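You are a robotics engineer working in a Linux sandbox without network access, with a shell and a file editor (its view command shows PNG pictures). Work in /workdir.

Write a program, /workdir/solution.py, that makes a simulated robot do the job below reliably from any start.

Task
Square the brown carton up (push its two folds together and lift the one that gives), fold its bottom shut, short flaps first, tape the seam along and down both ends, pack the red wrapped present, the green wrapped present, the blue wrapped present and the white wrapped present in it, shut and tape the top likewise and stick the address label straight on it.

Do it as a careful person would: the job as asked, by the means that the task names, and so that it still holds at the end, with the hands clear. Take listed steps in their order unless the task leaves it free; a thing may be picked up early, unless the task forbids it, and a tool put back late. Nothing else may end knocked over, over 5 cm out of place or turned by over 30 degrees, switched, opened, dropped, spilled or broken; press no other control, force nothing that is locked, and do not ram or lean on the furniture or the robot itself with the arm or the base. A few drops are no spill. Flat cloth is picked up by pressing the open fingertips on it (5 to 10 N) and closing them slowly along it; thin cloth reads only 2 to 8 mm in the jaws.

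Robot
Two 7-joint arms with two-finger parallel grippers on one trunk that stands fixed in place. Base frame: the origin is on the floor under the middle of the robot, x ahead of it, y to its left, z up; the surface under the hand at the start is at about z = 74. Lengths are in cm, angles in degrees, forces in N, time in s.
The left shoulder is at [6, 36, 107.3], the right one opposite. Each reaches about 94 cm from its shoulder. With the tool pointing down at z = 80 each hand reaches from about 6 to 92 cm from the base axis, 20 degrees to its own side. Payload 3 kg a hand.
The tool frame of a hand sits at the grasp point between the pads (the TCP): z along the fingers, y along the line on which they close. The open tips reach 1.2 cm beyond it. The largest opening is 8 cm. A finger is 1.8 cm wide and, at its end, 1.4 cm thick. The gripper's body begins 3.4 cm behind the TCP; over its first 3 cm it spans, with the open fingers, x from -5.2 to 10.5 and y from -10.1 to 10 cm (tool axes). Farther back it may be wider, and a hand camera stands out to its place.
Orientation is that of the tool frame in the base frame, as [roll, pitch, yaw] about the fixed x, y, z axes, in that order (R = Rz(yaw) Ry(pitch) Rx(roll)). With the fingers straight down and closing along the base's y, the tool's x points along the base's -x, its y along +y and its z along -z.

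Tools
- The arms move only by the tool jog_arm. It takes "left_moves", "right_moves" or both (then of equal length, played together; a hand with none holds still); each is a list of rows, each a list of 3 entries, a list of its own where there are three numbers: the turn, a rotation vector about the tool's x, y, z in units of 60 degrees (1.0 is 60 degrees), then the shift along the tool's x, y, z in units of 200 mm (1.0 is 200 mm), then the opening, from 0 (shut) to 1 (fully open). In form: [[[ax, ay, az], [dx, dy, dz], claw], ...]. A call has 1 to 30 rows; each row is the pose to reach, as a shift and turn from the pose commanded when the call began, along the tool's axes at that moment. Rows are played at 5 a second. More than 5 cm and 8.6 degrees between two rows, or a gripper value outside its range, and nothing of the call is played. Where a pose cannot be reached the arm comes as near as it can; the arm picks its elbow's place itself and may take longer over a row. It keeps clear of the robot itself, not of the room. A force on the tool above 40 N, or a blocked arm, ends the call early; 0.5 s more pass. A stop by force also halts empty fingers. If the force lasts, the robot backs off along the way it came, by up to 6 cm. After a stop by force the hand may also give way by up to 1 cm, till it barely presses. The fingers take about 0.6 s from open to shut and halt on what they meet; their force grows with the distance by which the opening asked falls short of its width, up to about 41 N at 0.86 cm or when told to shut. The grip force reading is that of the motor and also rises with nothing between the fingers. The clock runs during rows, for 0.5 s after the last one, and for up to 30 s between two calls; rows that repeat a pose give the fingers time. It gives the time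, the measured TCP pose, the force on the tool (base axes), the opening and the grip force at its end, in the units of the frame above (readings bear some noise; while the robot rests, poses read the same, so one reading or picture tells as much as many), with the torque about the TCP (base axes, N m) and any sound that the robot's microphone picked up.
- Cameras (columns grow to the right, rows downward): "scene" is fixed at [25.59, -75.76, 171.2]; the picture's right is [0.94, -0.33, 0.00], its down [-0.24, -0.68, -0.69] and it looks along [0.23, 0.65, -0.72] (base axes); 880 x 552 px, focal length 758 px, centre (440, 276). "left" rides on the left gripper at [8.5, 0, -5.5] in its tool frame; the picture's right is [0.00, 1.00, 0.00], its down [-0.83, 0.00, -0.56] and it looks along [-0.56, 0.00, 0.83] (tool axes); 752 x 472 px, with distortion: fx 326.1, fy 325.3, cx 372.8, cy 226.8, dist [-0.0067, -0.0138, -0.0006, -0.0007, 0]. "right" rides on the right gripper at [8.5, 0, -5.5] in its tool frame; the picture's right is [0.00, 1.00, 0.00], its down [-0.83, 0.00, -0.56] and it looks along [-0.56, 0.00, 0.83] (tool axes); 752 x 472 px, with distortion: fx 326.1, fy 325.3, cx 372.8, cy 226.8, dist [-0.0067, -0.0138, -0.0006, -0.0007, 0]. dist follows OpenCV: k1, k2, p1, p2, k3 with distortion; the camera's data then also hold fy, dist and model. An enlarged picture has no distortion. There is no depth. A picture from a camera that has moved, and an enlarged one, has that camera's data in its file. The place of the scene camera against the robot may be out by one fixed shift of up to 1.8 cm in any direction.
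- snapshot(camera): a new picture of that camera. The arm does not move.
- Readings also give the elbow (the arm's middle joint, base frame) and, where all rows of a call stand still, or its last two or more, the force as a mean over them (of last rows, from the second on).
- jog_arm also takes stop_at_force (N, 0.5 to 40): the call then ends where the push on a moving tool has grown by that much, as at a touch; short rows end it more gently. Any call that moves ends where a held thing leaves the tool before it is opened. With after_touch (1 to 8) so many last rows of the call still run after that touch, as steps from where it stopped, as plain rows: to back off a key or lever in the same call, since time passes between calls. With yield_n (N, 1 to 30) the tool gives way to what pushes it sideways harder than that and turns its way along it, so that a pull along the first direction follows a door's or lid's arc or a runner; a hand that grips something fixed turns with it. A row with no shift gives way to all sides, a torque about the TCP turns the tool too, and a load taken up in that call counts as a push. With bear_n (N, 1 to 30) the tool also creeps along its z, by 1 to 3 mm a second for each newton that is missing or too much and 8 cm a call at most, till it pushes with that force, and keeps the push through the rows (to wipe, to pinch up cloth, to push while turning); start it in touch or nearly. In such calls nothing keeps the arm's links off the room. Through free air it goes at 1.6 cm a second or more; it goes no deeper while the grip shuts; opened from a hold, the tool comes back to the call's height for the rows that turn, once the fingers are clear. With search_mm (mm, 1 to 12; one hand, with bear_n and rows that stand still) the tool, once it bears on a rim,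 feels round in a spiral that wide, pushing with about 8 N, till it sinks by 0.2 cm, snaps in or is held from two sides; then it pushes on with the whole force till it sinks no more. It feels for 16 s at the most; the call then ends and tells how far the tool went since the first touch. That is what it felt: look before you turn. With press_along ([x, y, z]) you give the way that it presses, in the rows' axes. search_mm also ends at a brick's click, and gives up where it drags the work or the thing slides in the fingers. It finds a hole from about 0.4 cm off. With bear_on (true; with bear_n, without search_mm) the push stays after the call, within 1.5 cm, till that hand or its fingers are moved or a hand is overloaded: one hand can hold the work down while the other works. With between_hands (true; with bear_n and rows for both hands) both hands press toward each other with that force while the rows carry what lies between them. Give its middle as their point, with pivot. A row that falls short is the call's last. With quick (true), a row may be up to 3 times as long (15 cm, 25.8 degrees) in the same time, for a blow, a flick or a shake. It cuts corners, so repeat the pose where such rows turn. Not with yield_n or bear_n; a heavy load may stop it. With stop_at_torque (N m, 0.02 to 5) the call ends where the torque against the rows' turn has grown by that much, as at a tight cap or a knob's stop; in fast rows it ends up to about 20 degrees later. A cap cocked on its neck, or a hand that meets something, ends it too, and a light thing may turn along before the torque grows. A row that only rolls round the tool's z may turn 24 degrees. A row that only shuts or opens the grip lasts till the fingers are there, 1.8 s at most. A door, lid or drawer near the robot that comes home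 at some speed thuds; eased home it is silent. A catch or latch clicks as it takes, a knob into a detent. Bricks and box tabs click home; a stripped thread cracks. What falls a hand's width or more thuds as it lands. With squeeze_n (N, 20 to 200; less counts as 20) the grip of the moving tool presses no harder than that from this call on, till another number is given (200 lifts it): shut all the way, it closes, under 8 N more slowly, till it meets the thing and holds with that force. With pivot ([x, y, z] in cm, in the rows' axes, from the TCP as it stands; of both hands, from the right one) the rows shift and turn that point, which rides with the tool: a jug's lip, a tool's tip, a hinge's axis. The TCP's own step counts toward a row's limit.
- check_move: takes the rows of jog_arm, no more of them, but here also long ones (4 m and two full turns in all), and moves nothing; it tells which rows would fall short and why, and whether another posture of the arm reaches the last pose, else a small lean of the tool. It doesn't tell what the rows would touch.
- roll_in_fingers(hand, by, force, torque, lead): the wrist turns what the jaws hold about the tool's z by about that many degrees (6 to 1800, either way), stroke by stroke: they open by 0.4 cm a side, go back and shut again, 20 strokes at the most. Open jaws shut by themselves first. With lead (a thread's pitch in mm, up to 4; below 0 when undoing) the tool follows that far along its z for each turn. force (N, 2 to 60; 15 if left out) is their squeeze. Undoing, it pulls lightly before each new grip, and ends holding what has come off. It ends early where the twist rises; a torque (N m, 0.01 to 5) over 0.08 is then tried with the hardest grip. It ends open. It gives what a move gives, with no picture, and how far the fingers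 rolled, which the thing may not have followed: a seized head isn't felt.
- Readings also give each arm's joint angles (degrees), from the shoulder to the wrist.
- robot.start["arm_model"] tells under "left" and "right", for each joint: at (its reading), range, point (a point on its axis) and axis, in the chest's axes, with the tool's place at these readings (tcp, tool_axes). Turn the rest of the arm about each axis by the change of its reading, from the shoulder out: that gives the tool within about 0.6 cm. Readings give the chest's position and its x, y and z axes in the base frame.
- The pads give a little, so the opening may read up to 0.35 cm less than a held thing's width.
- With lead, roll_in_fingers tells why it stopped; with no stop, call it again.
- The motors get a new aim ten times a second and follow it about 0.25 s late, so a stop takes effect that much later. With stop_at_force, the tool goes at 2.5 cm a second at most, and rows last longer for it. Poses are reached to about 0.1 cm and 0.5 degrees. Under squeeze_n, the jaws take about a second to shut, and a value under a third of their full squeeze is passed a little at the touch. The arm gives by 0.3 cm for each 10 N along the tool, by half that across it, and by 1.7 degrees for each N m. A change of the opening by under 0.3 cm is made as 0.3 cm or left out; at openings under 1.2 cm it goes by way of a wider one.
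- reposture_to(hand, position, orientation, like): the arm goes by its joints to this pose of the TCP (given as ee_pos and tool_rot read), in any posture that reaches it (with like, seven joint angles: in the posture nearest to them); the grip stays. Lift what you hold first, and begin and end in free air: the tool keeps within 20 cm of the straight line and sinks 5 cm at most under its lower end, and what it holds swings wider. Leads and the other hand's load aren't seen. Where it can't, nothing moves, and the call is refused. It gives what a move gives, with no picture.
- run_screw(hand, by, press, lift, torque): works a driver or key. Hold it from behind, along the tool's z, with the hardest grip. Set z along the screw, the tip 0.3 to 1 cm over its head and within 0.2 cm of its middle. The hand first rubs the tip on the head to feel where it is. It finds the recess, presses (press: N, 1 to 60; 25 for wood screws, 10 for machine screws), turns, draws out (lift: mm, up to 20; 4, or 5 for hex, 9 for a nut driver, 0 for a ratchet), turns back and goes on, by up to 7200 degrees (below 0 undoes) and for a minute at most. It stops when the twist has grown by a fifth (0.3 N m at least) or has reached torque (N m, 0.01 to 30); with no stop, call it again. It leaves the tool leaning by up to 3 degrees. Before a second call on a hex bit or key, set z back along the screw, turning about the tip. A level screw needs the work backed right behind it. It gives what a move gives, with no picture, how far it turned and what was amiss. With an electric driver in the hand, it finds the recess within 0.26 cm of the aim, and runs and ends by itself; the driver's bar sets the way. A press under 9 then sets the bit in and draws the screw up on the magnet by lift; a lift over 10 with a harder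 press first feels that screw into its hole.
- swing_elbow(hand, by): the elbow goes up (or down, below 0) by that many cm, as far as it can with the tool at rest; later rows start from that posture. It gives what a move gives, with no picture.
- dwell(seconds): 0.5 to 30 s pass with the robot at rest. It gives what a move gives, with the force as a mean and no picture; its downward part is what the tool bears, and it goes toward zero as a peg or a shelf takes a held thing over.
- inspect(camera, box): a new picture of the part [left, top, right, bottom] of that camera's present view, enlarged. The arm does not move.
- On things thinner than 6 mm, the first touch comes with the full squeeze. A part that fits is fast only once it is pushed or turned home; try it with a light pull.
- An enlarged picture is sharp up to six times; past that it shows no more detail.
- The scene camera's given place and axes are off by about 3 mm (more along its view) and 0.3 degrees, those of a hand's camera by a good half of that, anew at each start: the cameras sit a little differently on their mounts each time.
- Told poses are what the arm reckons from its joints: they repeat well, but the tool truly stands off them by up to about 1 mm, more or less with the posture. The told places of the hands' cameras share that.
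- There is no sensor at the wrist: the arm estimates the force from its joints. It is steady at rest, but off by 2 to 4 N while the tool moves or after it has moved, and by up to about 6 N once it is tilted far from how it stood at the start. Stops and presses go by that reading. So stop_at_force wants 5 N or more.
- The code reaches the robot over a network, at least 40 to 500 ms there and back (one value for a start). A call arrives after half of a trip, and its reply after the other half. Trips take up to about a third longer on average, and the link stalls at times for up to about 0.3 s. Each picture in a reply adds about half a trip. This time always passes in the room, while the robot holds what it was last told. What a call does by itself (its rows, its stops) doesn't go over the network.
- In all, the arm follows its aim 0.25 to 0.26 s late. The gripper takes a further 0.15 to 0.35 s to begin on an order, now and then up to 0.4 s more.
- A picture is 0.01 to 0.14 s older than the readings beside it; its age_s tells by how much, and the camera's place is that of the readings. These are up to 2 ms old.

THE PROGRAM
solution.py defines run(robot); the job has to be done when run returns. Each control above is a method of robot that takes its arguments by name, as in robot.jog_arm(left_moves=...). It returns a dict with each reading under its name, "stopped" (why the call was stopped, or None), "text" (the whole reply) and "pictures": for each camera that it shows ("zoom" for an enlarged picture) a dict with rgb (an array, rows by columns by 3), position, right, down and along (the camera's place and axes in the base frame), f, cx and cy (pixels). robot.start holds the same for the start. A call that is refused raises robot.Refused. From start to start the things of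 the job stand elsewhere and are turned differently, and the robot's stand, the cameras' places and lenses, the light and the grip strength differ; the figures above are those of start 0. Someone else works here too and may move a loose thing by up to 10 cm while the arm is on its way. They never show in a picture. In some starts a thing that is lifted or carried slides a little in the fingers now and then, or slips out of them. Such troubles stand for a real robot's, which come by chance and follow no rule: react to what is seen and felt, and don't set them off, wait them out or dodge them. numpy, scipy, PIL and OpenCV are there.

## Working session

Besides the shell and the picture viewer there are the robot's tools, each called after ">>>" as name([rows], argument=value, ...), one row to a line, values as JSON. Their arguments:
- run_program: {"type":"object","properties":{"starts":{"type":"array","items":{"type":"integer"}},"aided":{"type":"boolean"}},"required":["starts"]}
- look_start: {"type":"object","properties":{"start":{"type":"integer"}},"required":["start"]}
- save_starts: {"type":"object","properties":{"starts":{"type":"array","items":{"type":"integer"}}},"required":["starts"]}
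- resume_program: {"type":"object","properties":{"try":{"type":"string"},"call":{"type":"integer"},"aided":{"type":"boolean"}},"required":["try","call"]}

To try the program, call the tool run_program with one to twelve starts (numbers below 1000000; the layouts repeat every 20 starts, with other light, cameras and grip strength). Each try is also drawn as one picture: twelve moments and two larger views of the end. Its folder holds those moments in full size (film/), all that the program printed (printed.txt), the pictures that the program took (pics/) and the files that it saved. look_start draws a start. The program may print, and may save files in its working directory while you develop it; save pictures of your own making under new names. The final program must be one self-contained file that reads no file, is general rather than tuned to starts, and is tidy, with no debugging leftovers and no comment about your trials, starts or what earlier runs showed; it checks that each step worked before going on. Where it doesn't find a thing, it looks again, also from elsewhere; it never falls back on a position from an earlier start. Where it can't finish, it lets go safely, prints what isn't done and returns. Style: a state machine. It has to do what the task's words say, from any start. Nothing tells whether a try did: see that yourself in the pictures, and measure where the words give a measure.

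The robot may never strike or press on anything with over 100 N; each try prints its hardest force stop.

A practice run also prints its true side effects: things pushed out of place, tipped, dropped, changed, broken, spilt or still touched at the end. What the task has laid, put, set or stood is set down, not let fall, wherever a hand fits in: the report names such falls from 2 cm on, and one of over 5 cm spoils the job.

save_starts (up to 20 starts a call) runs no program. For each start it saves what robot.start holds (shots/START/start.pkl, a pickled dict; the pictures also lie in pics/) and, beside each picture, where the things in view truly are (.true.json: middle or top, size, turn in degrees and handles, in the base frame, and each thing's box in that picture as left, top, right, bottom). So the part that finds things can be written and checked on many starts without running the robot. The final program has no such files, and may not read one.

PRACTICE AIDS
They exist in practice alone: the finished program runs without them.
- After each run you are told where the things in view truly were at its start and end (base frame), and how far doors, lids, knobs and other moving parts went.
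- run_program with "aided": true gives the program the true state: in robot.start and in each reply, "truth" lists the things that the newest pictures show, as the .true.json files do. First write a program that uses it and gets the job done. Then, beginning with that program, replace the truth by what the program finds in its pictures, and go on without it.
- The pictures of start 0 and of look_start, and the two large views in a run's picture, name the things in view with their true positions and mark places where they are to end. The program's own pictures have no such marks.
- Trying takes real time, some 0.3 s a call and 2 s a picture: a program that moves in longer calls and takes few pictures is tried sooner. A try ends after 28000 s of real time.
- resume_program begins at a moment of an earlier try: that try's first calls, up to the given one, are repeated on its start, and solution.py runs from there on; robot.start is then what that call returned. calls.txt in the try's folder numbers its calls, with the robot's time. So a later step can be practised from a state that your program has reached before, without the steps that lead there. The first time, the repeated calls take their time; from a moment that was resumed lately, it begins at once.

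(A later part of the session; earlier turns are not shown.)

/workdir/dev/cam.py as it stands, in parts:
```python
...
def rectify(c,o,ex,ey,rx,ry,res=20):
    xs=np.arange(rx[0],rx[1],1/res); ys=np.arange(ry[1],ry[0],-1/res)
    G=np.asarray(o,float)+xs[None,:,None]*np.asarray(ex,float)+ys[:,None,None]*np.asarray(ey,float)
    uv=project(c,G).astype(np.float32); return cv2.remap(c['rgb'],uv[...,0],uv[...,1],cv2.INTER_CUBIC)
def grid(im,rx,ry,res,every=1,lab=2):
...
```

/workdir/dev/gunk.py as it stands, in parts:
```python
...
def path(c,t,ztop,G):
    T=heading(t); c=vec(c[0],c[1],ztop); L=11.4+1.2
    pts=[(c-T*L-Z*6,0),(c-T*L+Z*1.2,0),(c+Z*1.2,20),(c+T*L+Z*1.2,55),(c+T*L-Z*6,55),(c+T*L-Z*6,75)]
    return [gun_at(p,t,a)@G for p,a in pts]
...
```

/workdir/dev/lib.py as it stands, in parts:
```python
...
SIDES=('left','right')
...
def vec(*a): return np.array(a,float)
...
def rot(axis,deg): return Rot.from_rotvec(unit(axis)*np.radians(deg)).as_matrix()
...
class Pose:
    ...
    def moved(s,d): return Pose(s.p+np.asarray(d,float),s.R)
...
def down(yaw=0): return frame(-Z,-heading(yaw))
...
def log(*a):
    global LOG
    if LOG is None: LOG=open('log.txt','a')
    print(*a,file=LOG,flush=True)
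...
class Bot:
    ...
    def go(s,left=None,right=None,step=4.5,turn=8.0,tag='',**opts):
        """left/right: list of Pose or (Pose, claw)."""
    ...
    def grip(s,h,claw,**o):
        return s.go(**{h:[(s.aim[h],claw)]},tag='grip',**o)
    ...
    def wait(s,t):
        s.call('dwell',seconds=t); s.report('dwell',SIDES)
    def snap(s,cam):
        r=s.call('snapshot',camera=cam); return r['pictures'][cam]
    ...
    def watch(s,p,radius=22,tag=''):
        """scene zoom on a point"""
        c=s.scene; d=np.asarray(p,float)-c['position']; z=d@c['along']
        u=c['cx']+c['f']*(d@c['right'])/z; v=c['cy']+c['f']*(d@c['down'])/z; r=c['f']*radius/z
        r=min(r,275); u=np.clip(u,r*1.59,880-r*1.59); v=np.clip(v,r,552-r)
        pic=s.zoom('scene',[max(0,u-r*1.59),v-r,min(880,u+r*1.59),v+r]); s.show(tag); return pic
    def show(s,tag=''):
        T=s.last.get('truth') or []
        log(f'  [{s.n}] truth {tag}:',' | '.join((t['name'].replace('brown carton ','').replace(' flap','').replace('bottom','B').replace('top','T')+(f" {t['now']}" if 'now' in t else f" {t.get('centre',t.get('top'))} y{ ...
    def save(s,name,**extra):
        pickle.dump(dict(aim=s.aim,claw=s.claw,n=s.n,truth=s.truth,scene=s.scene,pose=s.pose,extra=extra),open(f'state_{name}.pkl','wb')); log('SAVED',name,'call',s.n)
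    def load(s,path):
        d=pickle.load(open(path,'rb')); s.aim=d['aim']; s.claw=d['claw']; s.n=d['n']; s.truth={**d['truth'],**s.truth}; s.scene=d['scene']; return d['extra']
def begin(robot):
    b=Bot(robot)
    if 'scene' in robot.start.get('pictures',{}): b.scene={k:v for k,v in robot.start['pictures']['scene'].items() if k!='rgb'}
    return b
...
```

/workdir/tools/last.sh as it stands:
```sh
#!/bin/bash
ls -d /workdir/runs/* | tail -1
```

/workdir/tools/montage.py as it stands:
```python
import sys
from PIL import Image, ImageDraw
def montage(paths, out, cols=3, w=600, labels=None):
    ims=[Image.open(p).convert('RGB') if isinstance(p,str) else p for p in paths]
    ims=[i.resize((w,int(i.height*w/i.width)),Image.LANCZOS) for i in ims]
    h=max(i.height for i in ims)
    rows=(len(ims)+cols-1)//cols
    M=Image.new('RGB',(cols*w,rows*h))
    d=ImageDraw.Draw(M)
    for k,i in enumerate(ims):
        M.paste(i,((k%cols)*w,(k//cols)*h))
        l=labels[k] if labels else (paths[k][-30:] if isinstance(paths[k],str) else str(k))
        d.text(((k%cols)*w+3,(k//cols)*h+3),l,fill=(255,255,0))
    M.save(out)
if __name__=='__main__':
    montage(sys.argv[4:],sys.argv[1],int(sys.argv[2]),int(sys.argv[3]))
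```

>>> resume_program(try="012_start10", call=58, aided=true)

```text
start 10: the program ran to its end; ended at 102 s after 21 calls; force stops 2, the hardest at 50 N; side effects: parcel back bottom is still touched; picture: runs/013_start10/film.png
truly, at the start (base frame, cm): brown carton middle [61.5, -6.0, 74.2], turned -90.0 degrees; wrapped present middle [60.8, 24.4, 76.5], turned -83.0 degrees; brown carton inside top [57.0, -6.0, 81.8], turned -90.0 degrees; wrapped present middle [61.4, 14.4, 76.7], turned -90.0 degrees; wrapped present middle [52.4, 23.8, 76.2], turned -88.0 degrees; wrapped present middle [53.0, 13.8, 76.4], turned -81.0 degrees; address label middle [75.4, 19.5, 81.5], turned -90.0 degrees; brown carton back bottom flap middle [52.6, -21.0, 75.1], turned to 0.0 degrees (shut 90.0, open 0.0); brown carton front bottom flap middle [52.6, -6.0, 74.2], turned to 0.0 degrees (shut 90.0, open 0.0); brown carton right bottom flap middle [53.0, -24.5, 74.4], turned to -0.0 degrees (shut 90.0, open 0.0); brown carton left bottom flap middle [53.0, -2.5, 74.8], turned to 0.0 degrees (shut 90.0, open 0.0); brown carton back wall middle [61.5, -21.0, 75.1], turned to 178.0 degrees (shut 90.0, open 0.0); present board middle [56.9, 19.1, 74.4], turned -86.0 degrees; brown carton right wall middle [61.5, -24.5, 74.4], turned to 2.0 degrees (shut 90.0, open 0.0); brown carton left wall middle [61.5, -2.5, 74.8], turned to 2.0 degrees (shut 90.0, open 0.0); brown carton back top flap middle [70.4, -21.0, 75.1], turned to 0.0 degrees (shut 90.0, open 0.0)
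truly, at the end (base frame, cm): brown carton middle [48.9, -13.1, 86.6], turned -90.0 degrees; wrapped present middle [60.8, 24.4, 76.5], turned -83.0 degrees; brown carton inside top [56.6, -13.1, 91.1], turned -90.0 degrees; wrapped present middle [52.4, 23.8, 76.2], turned -88.0 degrees; wrapped present middle [53.0, 13.9, 76.4], turned -81.0 degrees; address label middle [75.4, 19.5, 81.5], turned -90.0 degrees; brown carton back bottom flap middle [64.2, -14.3, 95.5], turned to -0.2 degrees (shut 90.0, open 0.0); brown carton back wall middle [64.2, -14.3, 86.6], turned to 94.5 degrees (shut 90.0, open 0.0); brown carton left bottom flap middle [56.5, -3.6, 95.0], turned to 16.2 degrees (shut 90.0, open 0.0); brown carton right bottom flap middle [56.5, -24.9, 95.1], turned to 0.0 degrees (shut 90.0, open 0.0); brown carton front bottom flap middle [48.8, -13.1, 95.5], turned to -1.4 degrees (shut 90.0, open 0.0); brown carton right wall middle [56.5, -24.9, 86.6], turned to 85.5 degrees (shut 90.0, open 0.0); brown carton left wall middle [56.6, -2.5, 86.6], turned to 85.5 degrees (shut 90.0, open 0.0); brown carton back top flap middle [64.1, -14.3, 77.8], turned to 1.3 degrees (shut 90.0, open 0.0); brown carton right top flap middle [56.5, -24.9, 78.2], turned to 0.6 degrees (shut 90.0, open 0.0); brown carton left top flap middle [56.6, -2.5, 78.2], turned to -1.0 degrees (shut 90.0, open 0.0)
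truly, parts that move: brown carton back bottom flap turns from 90 (shut) to 0 (open) degrees: 0 at the start, -11.8 to 0.4 on the way, -0.2 at the end; brown carton front bottom flap turns from 90 (shut) to 0 (open) degrees: 0 at the start, -2.7 to 0.2 on the way, -1.4 at the end; brown carton right bottom flap turns from 90 (shut) to 0 (open) degrees: -0 at the start, -0 to -0 on the way, 0 at the end; brown carton left bottom flap turns from 90 (shut) to 0 (open) degrees: 0 at the start, 0 to 35 on the way, 16.2 at the end; brown carton back wall turns from 90 (shut) to 0 (open) degrees: 178 at the start, 86.8 to 178 on the way, 94.5 at the end; brown carton right wall turns from 90 (shut) to 0 (open) degrees: 2 at the start, 2 to 93.2 on the way, 85.5 at the end; brown carton left wall turns from 90 (shut) to 0 (open) degrees: 2 at the start, 2 to 93.2 on the way, 85.5 at the end; brown carton back top flap turns from 90 (shut) to 0 (open) degrees: 0 at the start, -0.1 to 1.3 on the way, 1.3 at the end
```

```bash
cd /workdir; d=$(tools/last.sh); cat $d/log.txt | sed 's/red tape gun[^|]*|//; s/z\[.*\]) err/err/' | cut -c1-330 | grep -v '^#.*t=[0-9.]* *$'; python3 tools/montage.py view/m.png 3 500 $(ls $d/pics/*.png | tail -9)
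```

```text
    l P([51.95, 28.11, 108.1] err [-0.05, 0.11, 0.1] 0.4 F[-2.6, 0.3, -1.0] M[-0.11, -0.24, 0.12] o4.02 g0.1 q[-4, -15, 5, 135, 30, 62, -104]
    r P([63.95, -14.1, 103.02] err [-0.05, -0.1, 0.02] 0.2 F[-0.3, -0.7, 0.1] M[-0.02, -0.13, -0.01] o0.27 g33.4 q[-24, 21, 50, 106, -18, 62, -58]
    r P([64.01, -14.08, 99.15] err [0.01, -0.08, 0.25] 0.3 F[0.2, 0.5, 5.5] M[-0.13, -0.07, 0.02] o0.27 g33.8 q[-24, 25, 50, 108, -22, 58, -55]
  [62] truth down: left T -1.0 | right T 0.6 | back wall 109.3 | right wall 70.7 | left wall 70.7 | brown carton [49.5, -9.0, 86.7] y-90.0 t90
{'name': 'brown carton left bottom flap', 'centre': [56.9, -0.3, 95.1], 'handles': [[59.1, -1.1, 98.1]], 'moves': 'turns', 'axis': [0.94, -0.33, 0.0], 'pivot': [56.9, -0.3, 91.3], 'now': 0.1, 'shut_open': [90.0, 0.0]} {'name': 'brown carton back wall', 'centre': [64.1, -13.9, 86.6], 'moves': 'turns', 'axis': [0.0, 0.0, 1.0], 'pi
SAVED j call 62
    l P([57.8, 2.42, 97.86] err [0.02, 0.22, -0.02] 0.4 F[-1.5, -0.4, 0.2] M[0.18, 0.0, 0.09] o0.0 g26.1 q[11, 17, 18, 113, 26, 49, -98]
#64 t=77.6 dwell 
    l P([57.8, 2.42, 97.86] err [0.02, 0.22, -0.02] 0.4 F[-1.5, -0.5, 0.2] M[0.18, 0.0, 0.08] o0.0 g25.9 q[11, 17, 18, 113, 26, 49, -98]
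    r P([64.02, -14.08, 99.15] err [0.02, -0.08, 0.25] 0.3 F[0.1, -0.9, 4.8] M[0.05, 0.0, -0.05] o0.27 g34.4 q[-24, 25, 50, 108, -22, 58, -55]
    l P([57.05, 0.17, 97.9] err [0.07, 0.23, -0.03] 0.5 F[-1.1, 1.3, 2.5] M[0.13, -0.09, 0.25] o0.0 g26.3 q[13, 18, 19, 112, 25, 48, -96]
  [66] truth 15: front T 0.9 | left T -1.0 | right T 0.6 | back wall 104.2 | right wall 75.8 | left wall 75.8 | left B 4.3 | brown carton [49.1, -10.3, 86.6] y-90.0 t90
    l P([56.65, -1.17, 97.55] err [0.16, 0.3, 0.1] 0.5 F[0.2, 1.1, 5.1] M[0.43, -0.01, 0.08] o0.0 g25.9 q[14, 19, 19, 112, 25, 47, -94]
  [68] truth 30: front T 0.9 | left T -1.0 | right T 0.6 | back wall 98.4 | right wall 81.6 | left wall 81.6 | left B 11.6 | brown carton [48.8, -11.8, 86.6] y-90.0 t90
    l P([56.19, -3.14, 96.3] err [0.49, 0.58, 0.86] 2.2 F[2.6, 8.0, 17.7] M[-0.19, -0.65, 0.59] o0.0 g25.6 q[15, 20, 20, 113, 25, 42, -93]
  [70] truth 60: front T 1.1 | left T -1.0 | right T 0.6 | back wall 98.0 | right wall 82.0 | left wall 82.0 | front B -2.7 | left B 35.0 | brown carton [48.7, -12.0, 86.6] y-90.0 t90
#71 t=86.0  {'stopped': 'stopped in row 5 (left hand): the force on the tool passed its limit at 43 N (the readings are from after the ', 'stops so far': '1, the hardest at 43 N'}
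    l P([56.54, -3.57, 95.98] err [1.19, 1.14, 3.47] 6.5 F[-4.9, -0.4, 5.7] M[0.17, -0.26, 0.17] o0.0 g3.7 q[16, 20, 20, 115, 26, 36, -93]
  [72] truth 90: back T 1.2 | front T 1.2 | left T -1.0 | right T 0.6 | back wall 90.6 | right wall 89.4 | left wall 89.4 | front B -1.4 | left B 31.3 | brown carton [48.7, -14.0, 86.6] y-89.0 t90
#73 t=87.2  {'stopped': 'stopped in row 2 (left hand): the force on the tool passed its limit at 50 N (the readings are from after the ', 'stops so far': '2, the hardest at 50 N'}
    l P([56.78, -3.74, 95.94] err [1.25, 0.45, 6.5] 6.2 F[-1.8, -0.4, 3.5] M[0.22, -0.27, 0.23] o0.0 g0.3 q[16, 20, 20, 114, 25, 37, -94]
  [74] truth 120: back T 1.3 | front T 1.4 | left T -1.0 | right T 0.6 | back wall 86.8 | right wall 93.2 | left wall 93.2 | front B -1.4 | left B 26.9 | brown carton [48.8, -15.3, 86.7] y-90.0 t90
#75 t=90.4  {'stops so far': '2, the hardest at 50 N'}
    l P([56.77, -3.93, 107.86] err [-0.01, -0.19, -0.08] 0.5 F[-2.0, -2.0, -0.3] M[0.16, -0.12, 0.05] o0.0 g0.1 q[14, 12, 20, 108, 23, 52, -87]
  [76] truth free: back T 1.3 | left T -1.0 | right T 0.6 | back wall 94.3 | right wall 85.7 | left wall 85.7 | front B -1.4 | left B 16.2 | brown carton [48.9, -13.2, 86.6] y-90.0 t90
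#77 t=101.2 dwell {'stops so far': '2, the hardest at 50 N'}
    l P([56.78, -3.92, 107.86] err [0.0, -0.18, -0.08] 0.5 F[-2.1, -2.1, -0.3] M[0.16, -0.13, 0.05] o0.0 g0.1 q[14, 12, 20, 108, 23, 52, -87]
    r P([64.24, -14.5, 99.16] err [0.24, -0.5, 0.26] 0.4 F[0.3, 0.8, 0.0] M[-0.08, -0.07, -0.07] o0.27 g33.3 q[-24, 25, 49, 107, -22, 58, -56]
  [78] truth free: back T 1.3 | left T -1.0 | right T 0.6 | back wall 94.5 | right wall 85.5 | left wall 85.5 | front B -1.4 | left B 16.2 | brown carton [48.9, -13.1, 86.6] y-90.0 t90
  [79] truth : back T 1.3 | left T -1.0 | right T 0.6 | back wall 94.5 | right wall 85.5 | left wall 85.5 | front B -1.4 | left B 16.2 | brown carton [48.9, -13.1, 86.6] y-90.0 t90
SAVED k call 79
```

View /workdir/view/m.png

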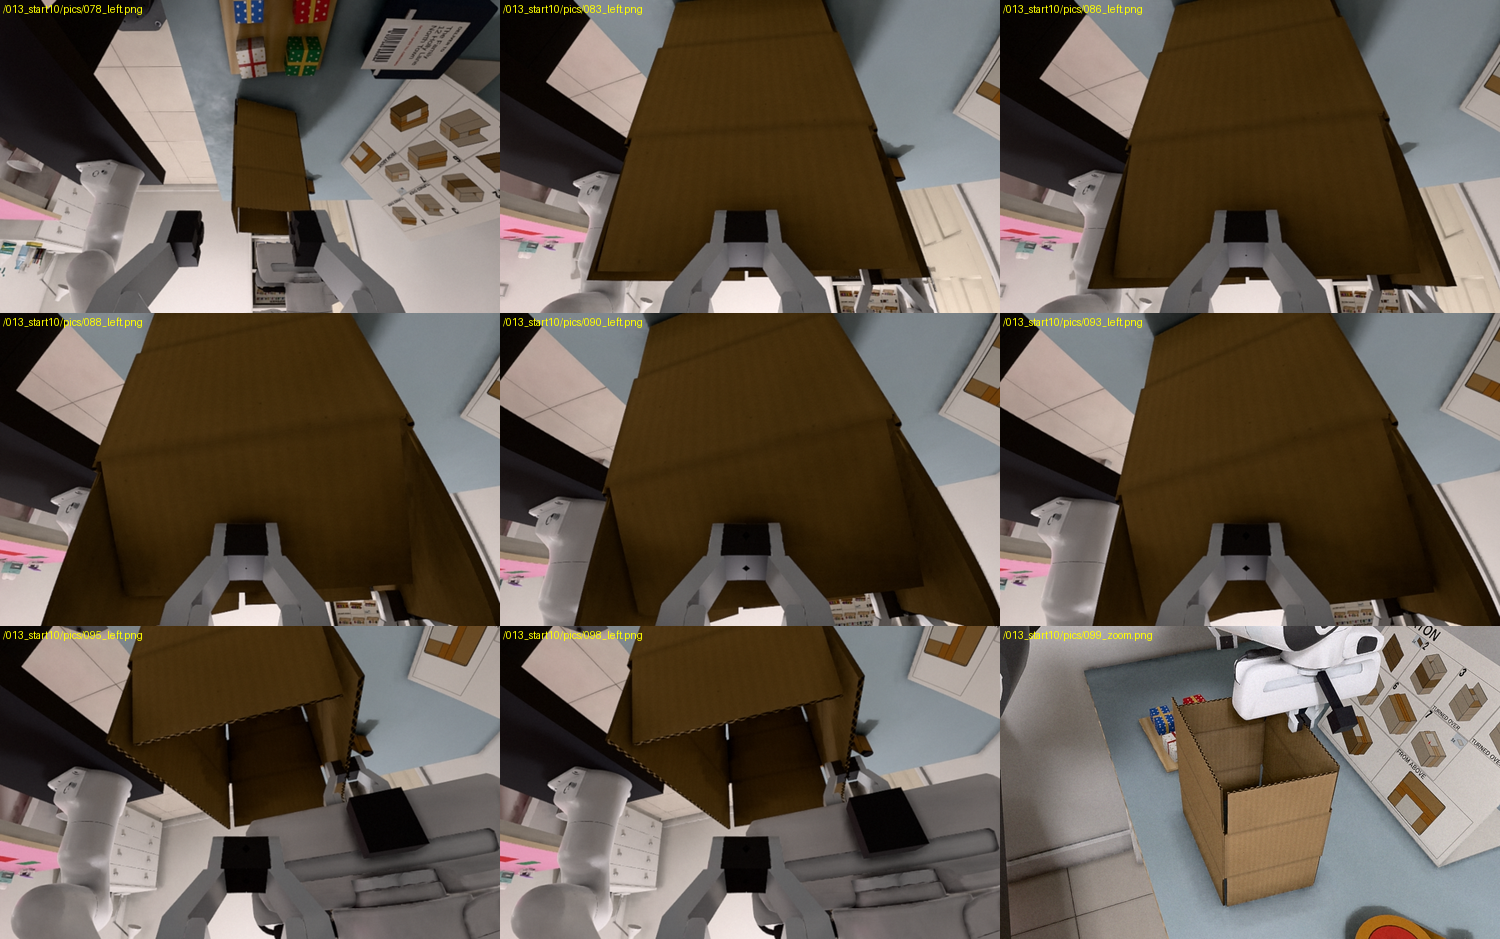

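```bash
cd /workdir; cat > solution.py <<'E'
import sys; sys.path.insert(0,'/workdir/dev')
from lib import *
def run(robot):
    b=begin(robot); b.load('/workdir/runs/013_start10/state_k.pkl')
    b.grip('right',4); b.go(right=b.aim['right'].moved([0,0,10]))
    b.go(right=Pose([52,-48,104],rot(X,48)@down(90)))
    H=vec(53.6,-2.6,91.3); n=-Y
    def tip(s,z): return (Pose(H+n*s+Z*(z+1.2),down(0)),0)
    def arc(a,r=5.5): a=np.radians(a); return tip(r*np.sin(a)-0.4*np.cos(a)-1.4,r*np.cos(a)+0.4*np.sin(a))
    b.go(left=tip(-2,12)); b.go(left=tip(-2,5.5)); b.snap('right'); b.show('start')
    for a0,a1 in ((0,45),(45,90)):
        b.go(left=[arc(a) for a in np.linspace(a0,a1,8)[1:]]); b.snap('right'); b.show(str(a1))
    b.save('l')
    b.go(left=tip(4.1,-4),step=0.3,stop_at_force=14); b.snap('right'); b.show('deep')
    z=b.pose['left'].p[2]-1.2-H[2]; log('depth',z)
    b.go(left=tip(2.2,z+0.2),step=0.3,stop_at_force=12); b.snap('right'); b.show('deep2')
    b.go(left=[tip(4,z+0.2),tip(4,1),tip(2,10)],step=1); b.snap('right'); b.show('free')
    b.save('m')
E
```

```text
(no output)
```

>>> resume_program(try="013_start10", call=79, aided=true)

```text
start 10: the program ran to its end; ended at 124 s after 16 calls; force stops 2, the hardest at 50 N; side effects: none; picture: runs/014_start10/film.png
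truly, at the start (base frame, cm): brown carton middle [61.5, -6.0, 74.2], turned -90.0 degrees; wrapped present middle [60.8, 24.4, 76.5], turned -83.0 degrees; brown carton inside top [57.0, -6.0, 81.8], turned -90.0 degrees; wrapped present middle [61.4, 14.4, 76.7], turned -90.0 degrees; wrapped present middle [52.4, 23.8, 76.2], turned -88.0 degrees; wrapped present middle [53.0, 13.8, 76.4], turned -81.0 degrees; address label middle [75.4, 19.5, 81.5], turned -90.0 degrees; brown carton back bottom flap middle [52.6, -21.0, 75.1], turned to 0.0 degrees (shut 90.0, open 0.0); brown carton front bottom flap middle [52.6, -6.0, 74.2], turned to 0.0 degrees (shut 90.0, open 0.0); brown carton right bottom flap middle [53.0, -24.5, 74.4], turned to -0.0 degrees (shut 90.0, open 0.0); brown carton left bottom flap middle [53.0, -2.5, 74.8], turned to 0.0 degrees (shut 90.0, open 0.0); brown carton back wall middle [61.5, -21.0, 75.1], turned to 178.0 degrees (shut 90.0, open 0.0); present board middle [56.9, 19.1, 74.4], turned -86.0 degrees; brown carton right wall middle [61.5, -24.5, 74.4], turned to 2.0 degrees (shut 90.0, open 0.0); brown carton left wall middle [61.5, -2.5, 74.8], turned to 2.0 degrees (shut 90.0, open 0.0); brown carton back top flap middle [70.4, -21.0, 75.1], turned to 0.0 degrees (shut 90.0, open 0.0)
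truly, at the end (base frame, cm): brown carton middle [49.5, -20.1, 86.6], turned -85.0 degrees; wrapped present middle [60.8, 24.4, 76.5], turned -83.0 degrees; brown carton inside top [57.2, -19.4, 91.1], turned -85.0 degrees; wrapped present middle [61.4, 14.4, 76.7], turned -90.0 degrees; wrapped present middle [52.4, 23.8, 76.2], turned -88.0 degrees; wrapped present middle [53.0, 13.9, 76.4], turned -81.0 degrees; address label middle [75.4, 19.5, 81.5], turned -90.0 degrees; brown carton left bottom flap middle [56.2, -10.2, 94.9], turned to 18.5 degrees (shut 90.0, open 0.0); brown carton left wall middle [56.2, -9.0, 86.6], turned to 83.9 degrees (shut 90.0, open 0.0); brown carton front bottom flap middle [49.4, -20.1, 95.5], turned to -1.5 degrees (shut 90.0, open 0.0); brown carton right bottom flap middle [58.2, -31.3, 95.1], turned to -0.1 degrees (shut 90.0, open 0.0); brown carton back bottom flap middle [64.9, -20.2, 95.5], turned to -0.2 degrees (shut 90.0, open 0.0); brown carton left top flap middle [56.2, -9.0, 78.2], turned to -0.8 degrees (shut 90.0, open 0.0); brown carton back wall middle [64.9, -20.2, 86.6], turned to 96.1 degrees (shut 90.0, open 0.0); brown carton right wall middle [58.2, -31.3, 86.6], turned to 83.9 degrees (shut 90.0, open 0.0); brown carton front top flap middle [49.6, -20.1, 77.8], turned to 1.0 degrees (shut 90.0, open 0.0)
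truly, parts that move: brown carton back bottom flap turns from 90 (shut) to 0 (open) degrees: 0 at the start, -3.1 to 0.4 on the way, -0.2 at the end; brown carton front bottom flap turns from 90 (shut) to 0 (open) degrees: 0 at the start, -2.7 to 0.2 on the way, -1.5 at the end; brown carton right bottom flap turns from 90 (shut) to 0 (open) degrees: -0 at the start, -0.1 to -0 on the way, -0.1 at the end; brown carton left bottom flap turns from 90 (shut) to 0 (open) degrees: 0 at the start, 0 to 38.2 on the way, 18.5 at the end; brown carton back wall turns from 90 (shut) to 0 (open) degrees: 178 at the start, 86.8 to 178 on the way, 96.1 at the end; brown carton right wall turns from 90 (shut) to 0 (open) degrees: 2 at the start, 2 to 93.2 on the way, 83.9 at the end; brown carton left wall turns from 90 (shut) to 0 (open) degrees: 2 at the start, 2 to 93.2 on the way, 83.9 at the end; brown carton back top flap turns from 90 (shut) to 0 (open) degrees: 0 at the start, -0.1 to 1.6 on the way, 1 at the end
```

```bash
cd /workdir; cat > tools/lg.sh <<'E'
#!/bin/bash
# short log of the newest run
cd /workdir; d=${RUN:-$(tools/last.sh)}
cat $d/log.txt | sed -E "s/ z\[[^]]*\] x\[[^]]*\]\)//; s/ M\[[^]]*\]//; s/, 'stops so far.*//; s/\{'stops so far.*//; s/\(the readings.*//; s/[a-z]+ T -?[0-9]\.[0-9] \| //g" | grep -v '^#.*t=[0-9.]* *$' | cut -c1-${W:-240} | sed -n "${1:-1,\$p}"
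E
chmod +x tools/lg.sh; cat > tools/p.sh <<'E'
#!/bin/bash
# montage of last N pictures: p.sh N cols width [glob]
cd /workdir; d=${RUN:-$(tools/last.sh)}
python3 tools/montage.py view/m.png ${2:-3} ${3:-500} $(ls $d/pics/*${4}*.png | tail -${1:-6})
E
chmod +x tools/p.sh; tools/lg.sh | sed 's/red tape gun[^|]*|//'; tools/p.sh 6 3 600
```

```text
#80 t=103.0 grip 
    r P([64.24, -14.48, 99.05] err [0.24, -0.48, 0.15] 0.4 F[0.7, 0.1, -0.8] o3.98 g0.2 q[-24, 25, 49, 107, -22, 58, -56]
    r P([64.19, -14.54, 109.15] err [0.19, -0.54, 0.25] 0.3 F[1.1, -1.2, -0.7] o3.98 g0.0 q[-26, 18, 52, 100, -15, 70, -60]
    r P([52.05, -48.47, 104.04] err [0.05, -0.47, 0.04] 0.4 F[1.4, 0.0, -2.9] o3.98 g0.1 q[-59, 4, 29, 122, 39, 84, -134]
    l P([53.61, -0.73, 104.45] err [0.01, -0.13, -0.05] 0.5 F[0.2, 1.9, 0.4] o0.0 g0.0 q[28, 11, 10, 109, -2, 61, 39]
    l P([53.53, -0.7, 97.89] err [-0.07, -0.1, -0.11] 0.6 F[0.5, 0.8, 1.0] o0.0 g0.1 q[28, 15, 10, 113, -3, 53, 40]
  [85] truth start: back wall 94.7 | left wall 85.3 | front B -1.4 | left B 16.2 | brown carton [48.9, -13.1, 86.6] y-90.0 t90
    l P([53.47, -4.95, 96.57] err [-0.13, -0.14, -0.1] 0.7 F[-0.9, 2.1, 1.5] o0.0 g0.0 q[31, 20, 11, 107, -5, 53, 43]
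  [87] truth 45: back wall 95.0 | left wall 85.0 | front B -1.4 | left B 16.4 | brown carton [49.2, -16.5, 86.6] y-87.0 t90
    l P([53.62, -7.07, 93.95] err [0.02, -0.37, 1.05] 1.0 F[-1.7, -1.2, 20.7] o0.0 g0.1 q[32, 24, 11, 106, -5, 50, 45]
  [89] truth 90: back wall 96.1 | left wall 83.9 | front B -1.5 | left B 36.9 | brown carton [49.5, -18.7, 86.7] y-85.0 t90
SAVED l call 89
#90 t=117.5  {'stopped': 'stopped in row 4 (left hand): the force on the tool changed by as much as was asked; the commanded pose now li'
    l P([53.72, -7.28, 93.92] err [0.12, -0.58, 5.42] 1.9 F[-1.9, -1.6, 5.2] o0.0 g0.0 q[32, 24, 11, 106, -5, 48, 45]
  [91] truth deep: back wall 95.8 | left wall 84.2 | front B -1.4 | left B 35.6 | brown carton [49.6, -20.1, 86.6] y-85.0 t90
depth 1.4200000000000017
    l P([53.66, -4.81, 94.18] err [0.06, -0.01, 0.06] 0.4 F[1.1, -0.2, 6.0] o0.0 g0.0 q[31, 22, 11, 109, -5, 49, 44]
  [93] truth deep2: back wall 95.8 | left wall 84.2 | front B -1.4 | left B 38.2 | brown carton [49.5, -18.6, 87.8] y-85.0 t91
    l P([53.57, -4.57, 102.25] err [-0.03, 0.03, -0.25] 0.6 F[-1.8, -3.2, 1.7] o0.0 g0.1 q[30, 16, 11, 105, -4, 60, 43]
  [95] truth free: back wall 96.1 | right wall 83.9 | left wall 83.9 | front B -1.5 | left B 18.5 | brown carton [49.5, -20.1, 86.6] y-85.0 t90
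SAVED m call 95
```

View /workdir/view/m.png

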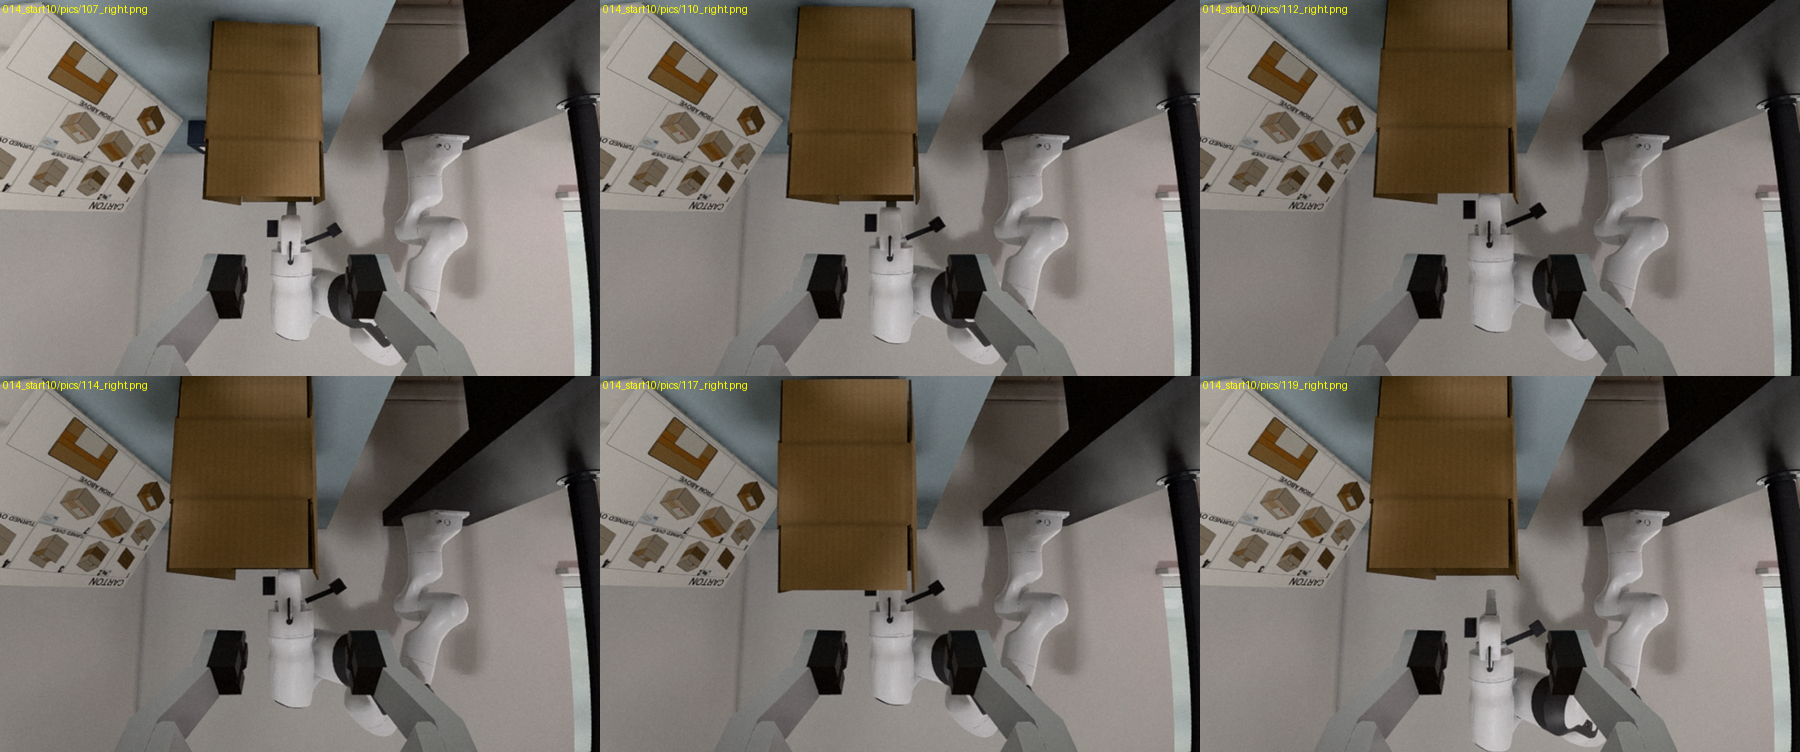

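```bash
cd /workdir; python3 - <<'E'
import sys; sys.path.insert(0,'dev')
from cam import *
c=load('runs/014_start10/pics/119_right.png')
im=rectify(c,[53.57,-4.57,102.25],[-1,0,0],[0,0,1],(-10,14),(-3,30),res=28)
Image.fromarray(grid(im,(-10,14),(-3,30),28)).save('view/m.png')
E
```

```text
(no output)
```

View /workdir/view/m.png

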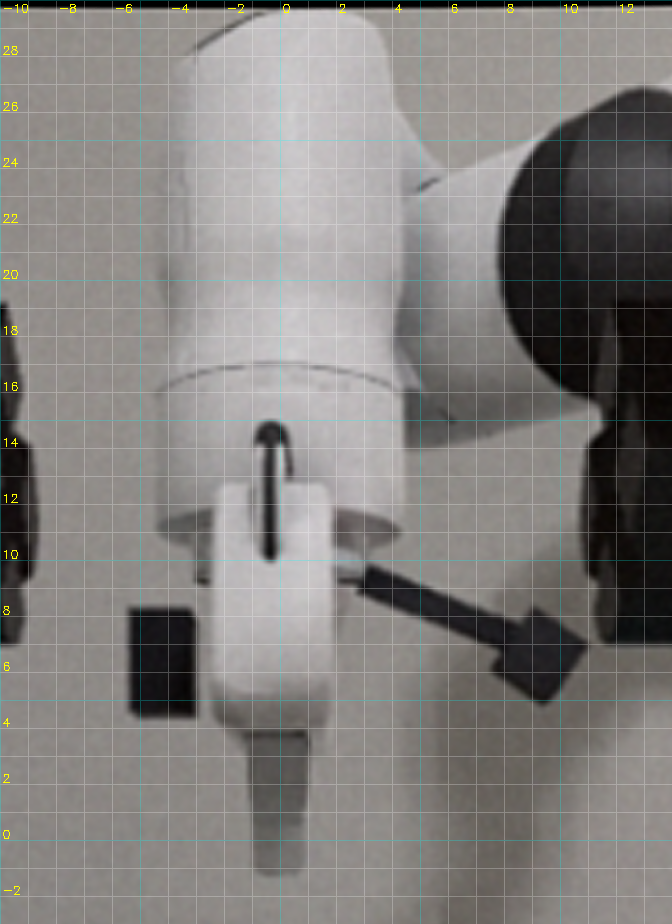

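```bash
cd /workdir
cat > solution.py <<'E'
import sys; sys.path.insert(0,'/workdir/dev')
from lib import *
def run(robot):
    b=begin(robot); b.load('/workdir/runs/013_start10/state_k.pkl')
    b.grip('right',4); b.go(right=b.aim['right'].moved([0,0,10])); b.go(right=(Pose([55,-32,110],down(0)),0))
    T=30
    def tip(h,s,z):
        n=-Y if h=='left' else Y; H=vec(52.0,-2.35,91.3) if h=='left' else vec(52.0,-24.35,91.3)
        R=rot(np.cross(Z,n),-T)@down(0)
        return (Pose(H+n*s+Z*z-R@vec(0,0,1.2),R),0)
    def arc(h,a,r=4.5):
        t=np.radians(a); m=vec(np.cos(t),-np.sin(t),0)[:2]; e=1.4*vec(np.cos(np.radians(T)),np.sin(np.radians(T)))
        c=r*vec(np.sin(t),np.cos(t))-0.4*m-m*abs(m@e)-(np.eye(2)-np.outer(m,m))@e*np.cos(t)
        return tip(h,*c)
    def both(f,*a,**k): return b.go(**{h:[f(h,*x) for x in a] for h in SIDES},**k)
    both(tip,(-3,13)); both(tip,(-2.3,4)); b.wait(0.5); b.snap('right'); b.show('start')
    for a0,a1 in ((0,20),(20,45),(45,70),(70,90)):
        both(arc,*[(a,) for a in np.linspace(a0,a1,6)[1:]]); b.watch([56,-13,92],22,str(a1))
    b.save('l')
    both(arc,(100,4),(110,3.6),(120,3.3),step=0.4); b.watch([56,-13,92],22,'120')
    both(arc,(90,),(60,),(30,),(10,),step=0.5); both(tip,(-3,13))
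    b.snap('right'); b.show('free')
    b.save('m')
E
```

```text
(no output)
```

>>> resume_program(try="013_start10", call=79, aided=true)

```text
start 10: the program ran to its end; ended at 129 s after 20 calls; force stops 0; side effects: none; picture: runs/015_start10/film.png
truly, at the start (base frame, cm): brown carton middle [61.5, -6.0, 74.2], turned -90.0 degrees; wrapped present middle [60.8, 24.4, 76.5], turned -83.0 degrees; brown carton inside top [57.0, -6.0, 81.8], turned -90.0 degrees; wrapped present middle [61.4, 14.4, 76.7], turned -90.0 degrees; wrapped present middle [52.4, 23.8, 76.2], turned -88.0 degrees; wrapped present middle [53.0, 13.8, 76.4], turned -81.0 degrees; address label middle [75.4, 19.5, 81.5], turned -90.0 degrees; brown carton back bottom flap middle [52.6, -21.0, 75.1], turned to 0.0 degrees (shut 90.0, open 0.0); brown carton front bottom flap middle [52.6, -6.0, 74.2], turned to 0.0 degrees (shut 90.0, open 0.0); brown carton right bottom flap middle [53.0, -24.5, 74.4], turned to -0.0 degrees (shut 90.0, open 0.0); brown carton left bottom flap middle [53.0, -2.5, 74.8], turned to 0.0 degrees (shut 90.0, open 0.0); brown carton back wall middle [61.5, -21.0, 75.1], turned to 178.0 degrees (shut 90.0, open 0.0); present board middle [56.9, 19.1, 74.4], turned -86.0 degrees; brown carton right wall middle [61.5, -24.5, 74.4], turned to 2.0 degrees (shut 90.0, open 0.0); brown carton left wall middle [61.5, -2.5, 74.8], turned to 2.0 degrees (shut 90.0, open 0.0); brown carton back top flap middle [70.4, -21.0, 75.1], turned to 0.0 degrees (shut 90.0, open 0.0)
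truly, at the end (base frame, cm): brown carton middle [48.9, -13.1, 86.6], turned -90.0 degrees; wrapped present middle [60.8, 24.4, 76.5], turned -83.0 degrees; brown carton inside top [56.5, -13.1, 91.1], turned -90.0 degrees; wrapped present middle [52.4, 23.8, 76.2], turned -88.0 degrees; wrapped present middle [53.0, 13.9, 76.4], turned -81.0 degrees; address label middle [75.4, 19.5, 81.5], turned -90.0 degrees; brown carton left bottom flap middle [56.4, -5.3, 93.5], turned to 55.6 degrees (shut 90.0, open 0.0); brown carton right bottom flap middle [56.6, -21.4, 93.5], turned to 54.8 degrees (shut 90.0, open 0.0); brown carton front bottom flap middle [48.8, -13.1, 95.5], turned to -1.4 degrees (shut 90.0, open 0.0); brown carton left wall middle [56.5, -2.2, 86.6], turned to 87.9 degrees (shut 90.0, open 0.0); brown carton right wall middle [56.6, -24.5, 86.6], turned to 87.9 degrees (shut 90.0, open 0.0); brown carton back bottom flap middle [64.2, -13.6, 95.5], turned to -0.2 degrees (shut 90.0, open 0.0); brown carton back wall middle [64.2, -13.6, 86.6], turned to 92.1 degrees (shut 90.0, open 0.0); brown carton left top flap middle [56.5, -2.1, 78.2], turned to -1.0 degrees (shut 90.0, open 0.0); brown carton right top flap middle [56.5, -24.5, 78.2], turned to 0.6 degrees (shut 90.0, open 0.0); brown carton front top flap middle [49.0, -13.1, 77.8], turned to 1.4 degrees (shut 90.0, open 0.0)
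truly, parts that move: brown carton back bottom flap turns from 90 (shut) to 0 (open) degrees: 0 at the start, -0.2 to 0 on the way, -0.2 at the end; brown carton front bottom flap turns from 90 (shut) to 0 (open) degrees: 0 at the start, -1.4 to 0 on the way, -1.4 at the end; brown carton right bottom flap turns from 90 (shut) to 0 (open) degrees: -0 at the start, -0 to 106.9 on the way, 54.8 at the end; brown carton left bottom flap turns from 90 (shut) to 0 (open) degrees: 0 at the start, 0 to 109.1 on the way, 55.6 at the end; brown carton back wall turns from 90 (shut) to 0 (open) degrees: 178 at the start, 90.8 to 178 on the way, 92.1 at the end; brown carton right wall turns from 90 (shut) to 0 (open) degrees: 2 at the start, 2 to 89.2 on the way, 87.9 at the end; brown carton left wall turns from 90 (shut) to 0 (open) degrees: 2 at the start, 2 to 89.2 on the way, 87.9 at the end; brown carton back top flap turns from 90 (shut) to 0 (open) degrees: 0 at the start, 0 to 1.3 on the way, 0.2 at the end
```

```bash
cd /workdir; tools/lg.sh '9,$p' | sed 's/red tape gun[^|]*|//; s/ q\[.*//'; tools/p.sh 6 3 600
```

```text
#85 t=113.0 dwell 
    l P([51.95, 0.45, 96.31] err [-0.05, -0.1, -0.03] 0.8 F[-2.1, -1.5, 0.1] o0.0 g0.0
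    r P([52.15, -27.64, 96.53] err [0.15, -0.39, 0.19] 0.3 F[1.5, -0.3, -1.5] o0.0 g26.9
  [86] truth start: back wall 94.7 | right wall 85.3 | left wall 85.3 | front B -1.4 | left B 16.2 | brown carton [48.9, -13.1, 86.6] y-90.0 t90
    l P([51.99, -1.8, 96.05] err [-0.01, -0.08, -0.02] 0.9 F[-2.5, 4.0, 0.3] o0.0 g0.1
    r P([52.18, -25.48, 96.3] err [0.18, -0.5, 0.23] 0.3 F[2.2, -5.3, 0.9] o0.0 g27.1
  [88] truth 20: back wall 93.0 | right wall 87.0 | left wall 87.0 | front B -1.4 | left B 25.7 | right B 7.8 | brown carton [48.9, -12.8, 86.7] y-90.0 t90
    l P([52.02, -3.58, 95.35] err [0.02, 0.14, -0.03] 0.9 F[-1.2, 7.3, 1.1] o0.0 g0.0
    r P([52.23, -23.64, 95.65] err [0.23, -0.66, 0.27] 0.4 F[1.3, -8.8, -1.4] o0.0 g26.1
  [90] truth 45: back wall 90.9 | right wall 89.1 | left wall 89.1 | front B -1.4 | left B 43.4 | right B 38.4 | brown carton [48.8, -13.5, 86.8] y-90.0 t91
    l P([52.08, -5.06, 94.4] err [0.08, 0.26, 0.08] 0.8 F[-2.9, 9.3, 6.5] o0.08 g2.8
    r P([52.19, -22.04, 94.64] err [0.19, -0.66, 0.32] 0.5 F[0.5, -6.5, 1.5] o0.0 g26.3
  [92] truth 70: back wall 90.8 | right wall 89.2 | left wall 89.2 | front B -1.4 | left B 63.2 | right B 56.7 | brown carton [48.9, -13.2, 86.6] y-90.0 t90
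    l P([52.02, -6.11, 93.63] err [0.02, 0.14, 0.19] 0.8 F[-0.6, 6.3, 5.4] o0.04 g1.2
    r P([52.3, -21.17, 93.86] err [0.3, -0.72, 0.42] 0.3 F[0.5, -8.2, 3.7] o0.0 g26.4
  [94] truth 90: back wall 91.0 | right wall 89.0 | left wall 89.1 | front B -1.4 | left B 84.0 | right B 77.1 | brown carton [48.9, -13.3, 86.6] y-90.0 t90
SAVED l call 94
    l P([51.85, -6.01, 92.05] err [-0.15, -0.29, 0.14] 0.7 F[-3.8, -3.8, 6.2] o0.0 g0.1
    r P([52.15, -21.11, 92.27] err [0.15, -0.13, 0.36] 0.4 F[2.3, 5.5, 5.2] o0.0 g26.7
  [96] truth 120: back wall 91.0 | right wall 89.0 | left wall 89.0 | front B -1.4 | left B 109.1 | right B 106.9 | brown carton [48.8, -13.3, 86.6] y-90.0 t90
    l P([52.01, -1.06, 96.13] err [0.01, -0.13, -0.02] 0.7 F[-0.5, -0.7, 0.4] o0.0 g0.0
    r P([52.13, -26.15, 96.3] err [0.13, -0.38, 0.15] 0.4 F[1.6, 1.3, -0.7] o0.0 g26.9
    l P([52.04, 1.15, 105.26] err [0.04, -0.1, -0.08] 0.9 F[-1.2, -0.7, 2.3] o0.0 g0.0
    r P([52.26, -28.45, 105.52] err [0.26, -0.5, 0.18] 0.3 F[-0.9, -0.8, -2.1] o0.0 g26.2
  [99] truth free: back wall 92.1 | right wall 87.9 | left wall 87.9 | front B -1.4 | left B 55.6 | right B 54.8 | brown carton [48.9, -13.1, 86.6] y-90.0 t90
SAVED m call 99
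```

View /workdir/view/m.png

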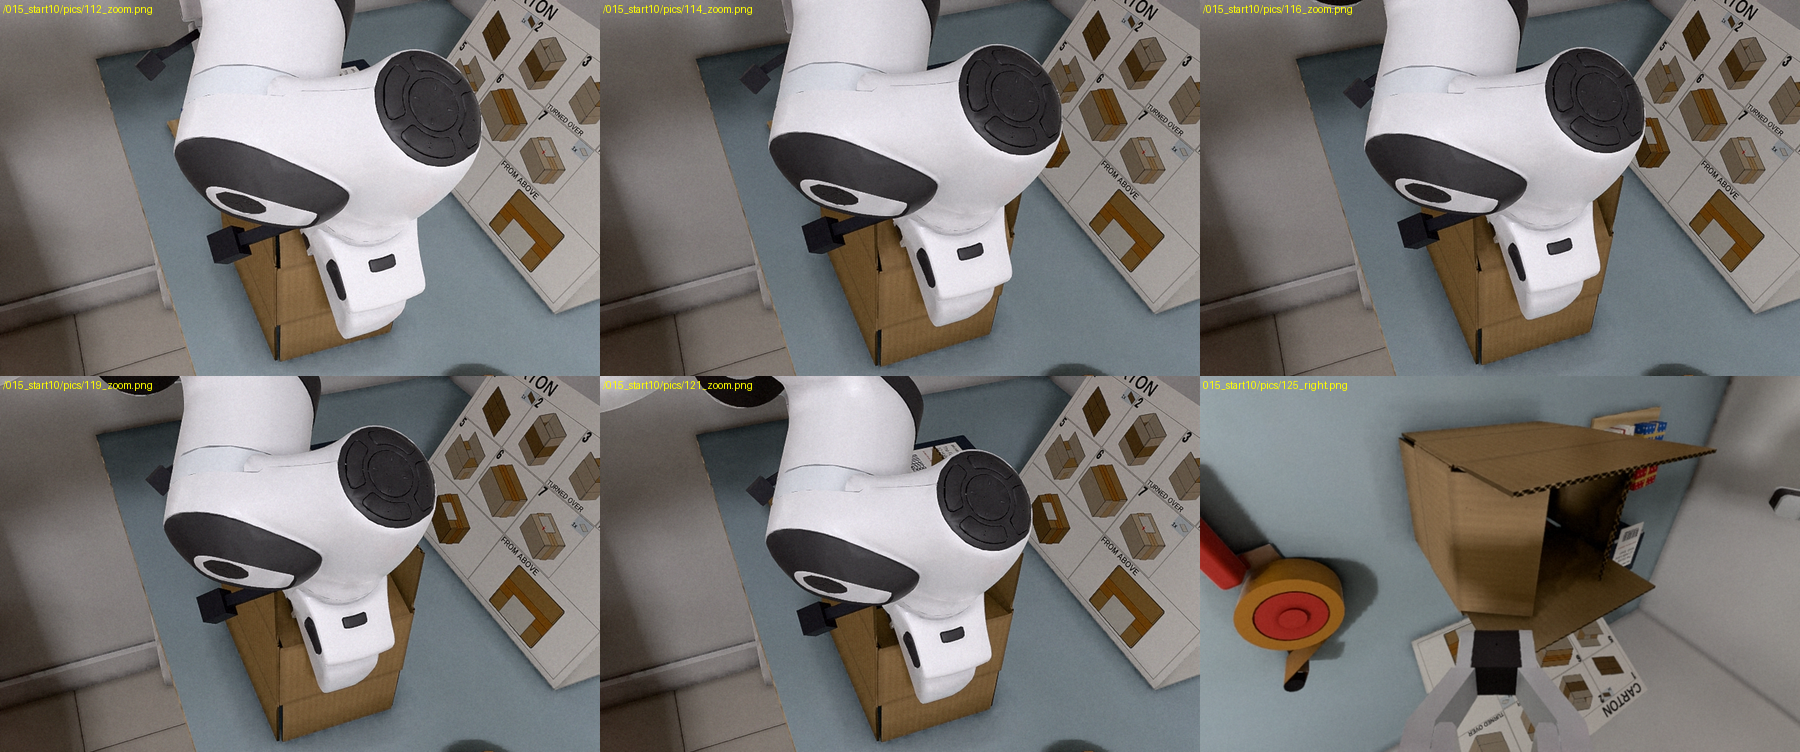

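```bash
cd /workdir
cat > solution.py <<'E'
import sys; sys.path.insert(0,'/workdir/dev')
from lib import *
def run(robot):
    b=begin(robot); b.load('/workdir/runs/015_start10/state_m.pkl')
    def P(x,z,s): 
        return Pose([x,-13.3,z],rot(Y,0)@down(0))
    L=Pose([51.5,-7,97.9],rot(X,-15)@down(0)); R=Pose([61.5,-20,97.9],rot(X,15)@down(0))
    b.go(left=L.moved([0,0,8]),right=R.moved([0,-8,8])); b.go(right=R.moved([0,0,8]))
    b.go(left=L,right=R,step=1)
    for d in (2.5,3.5,4.5,5.5):
        r=b.go(left=L.moved([-d,0,0]),right=R.moved([d,0,0]),step=0.4); b.watch([56,-13,92],22,str(d))
        if r or abs(b.force['left'][0])>14: break
    b.go(left=L,right=R,step=1); b.watch([56,-13,92],22,'back')
E
```

```text
(no output)
```

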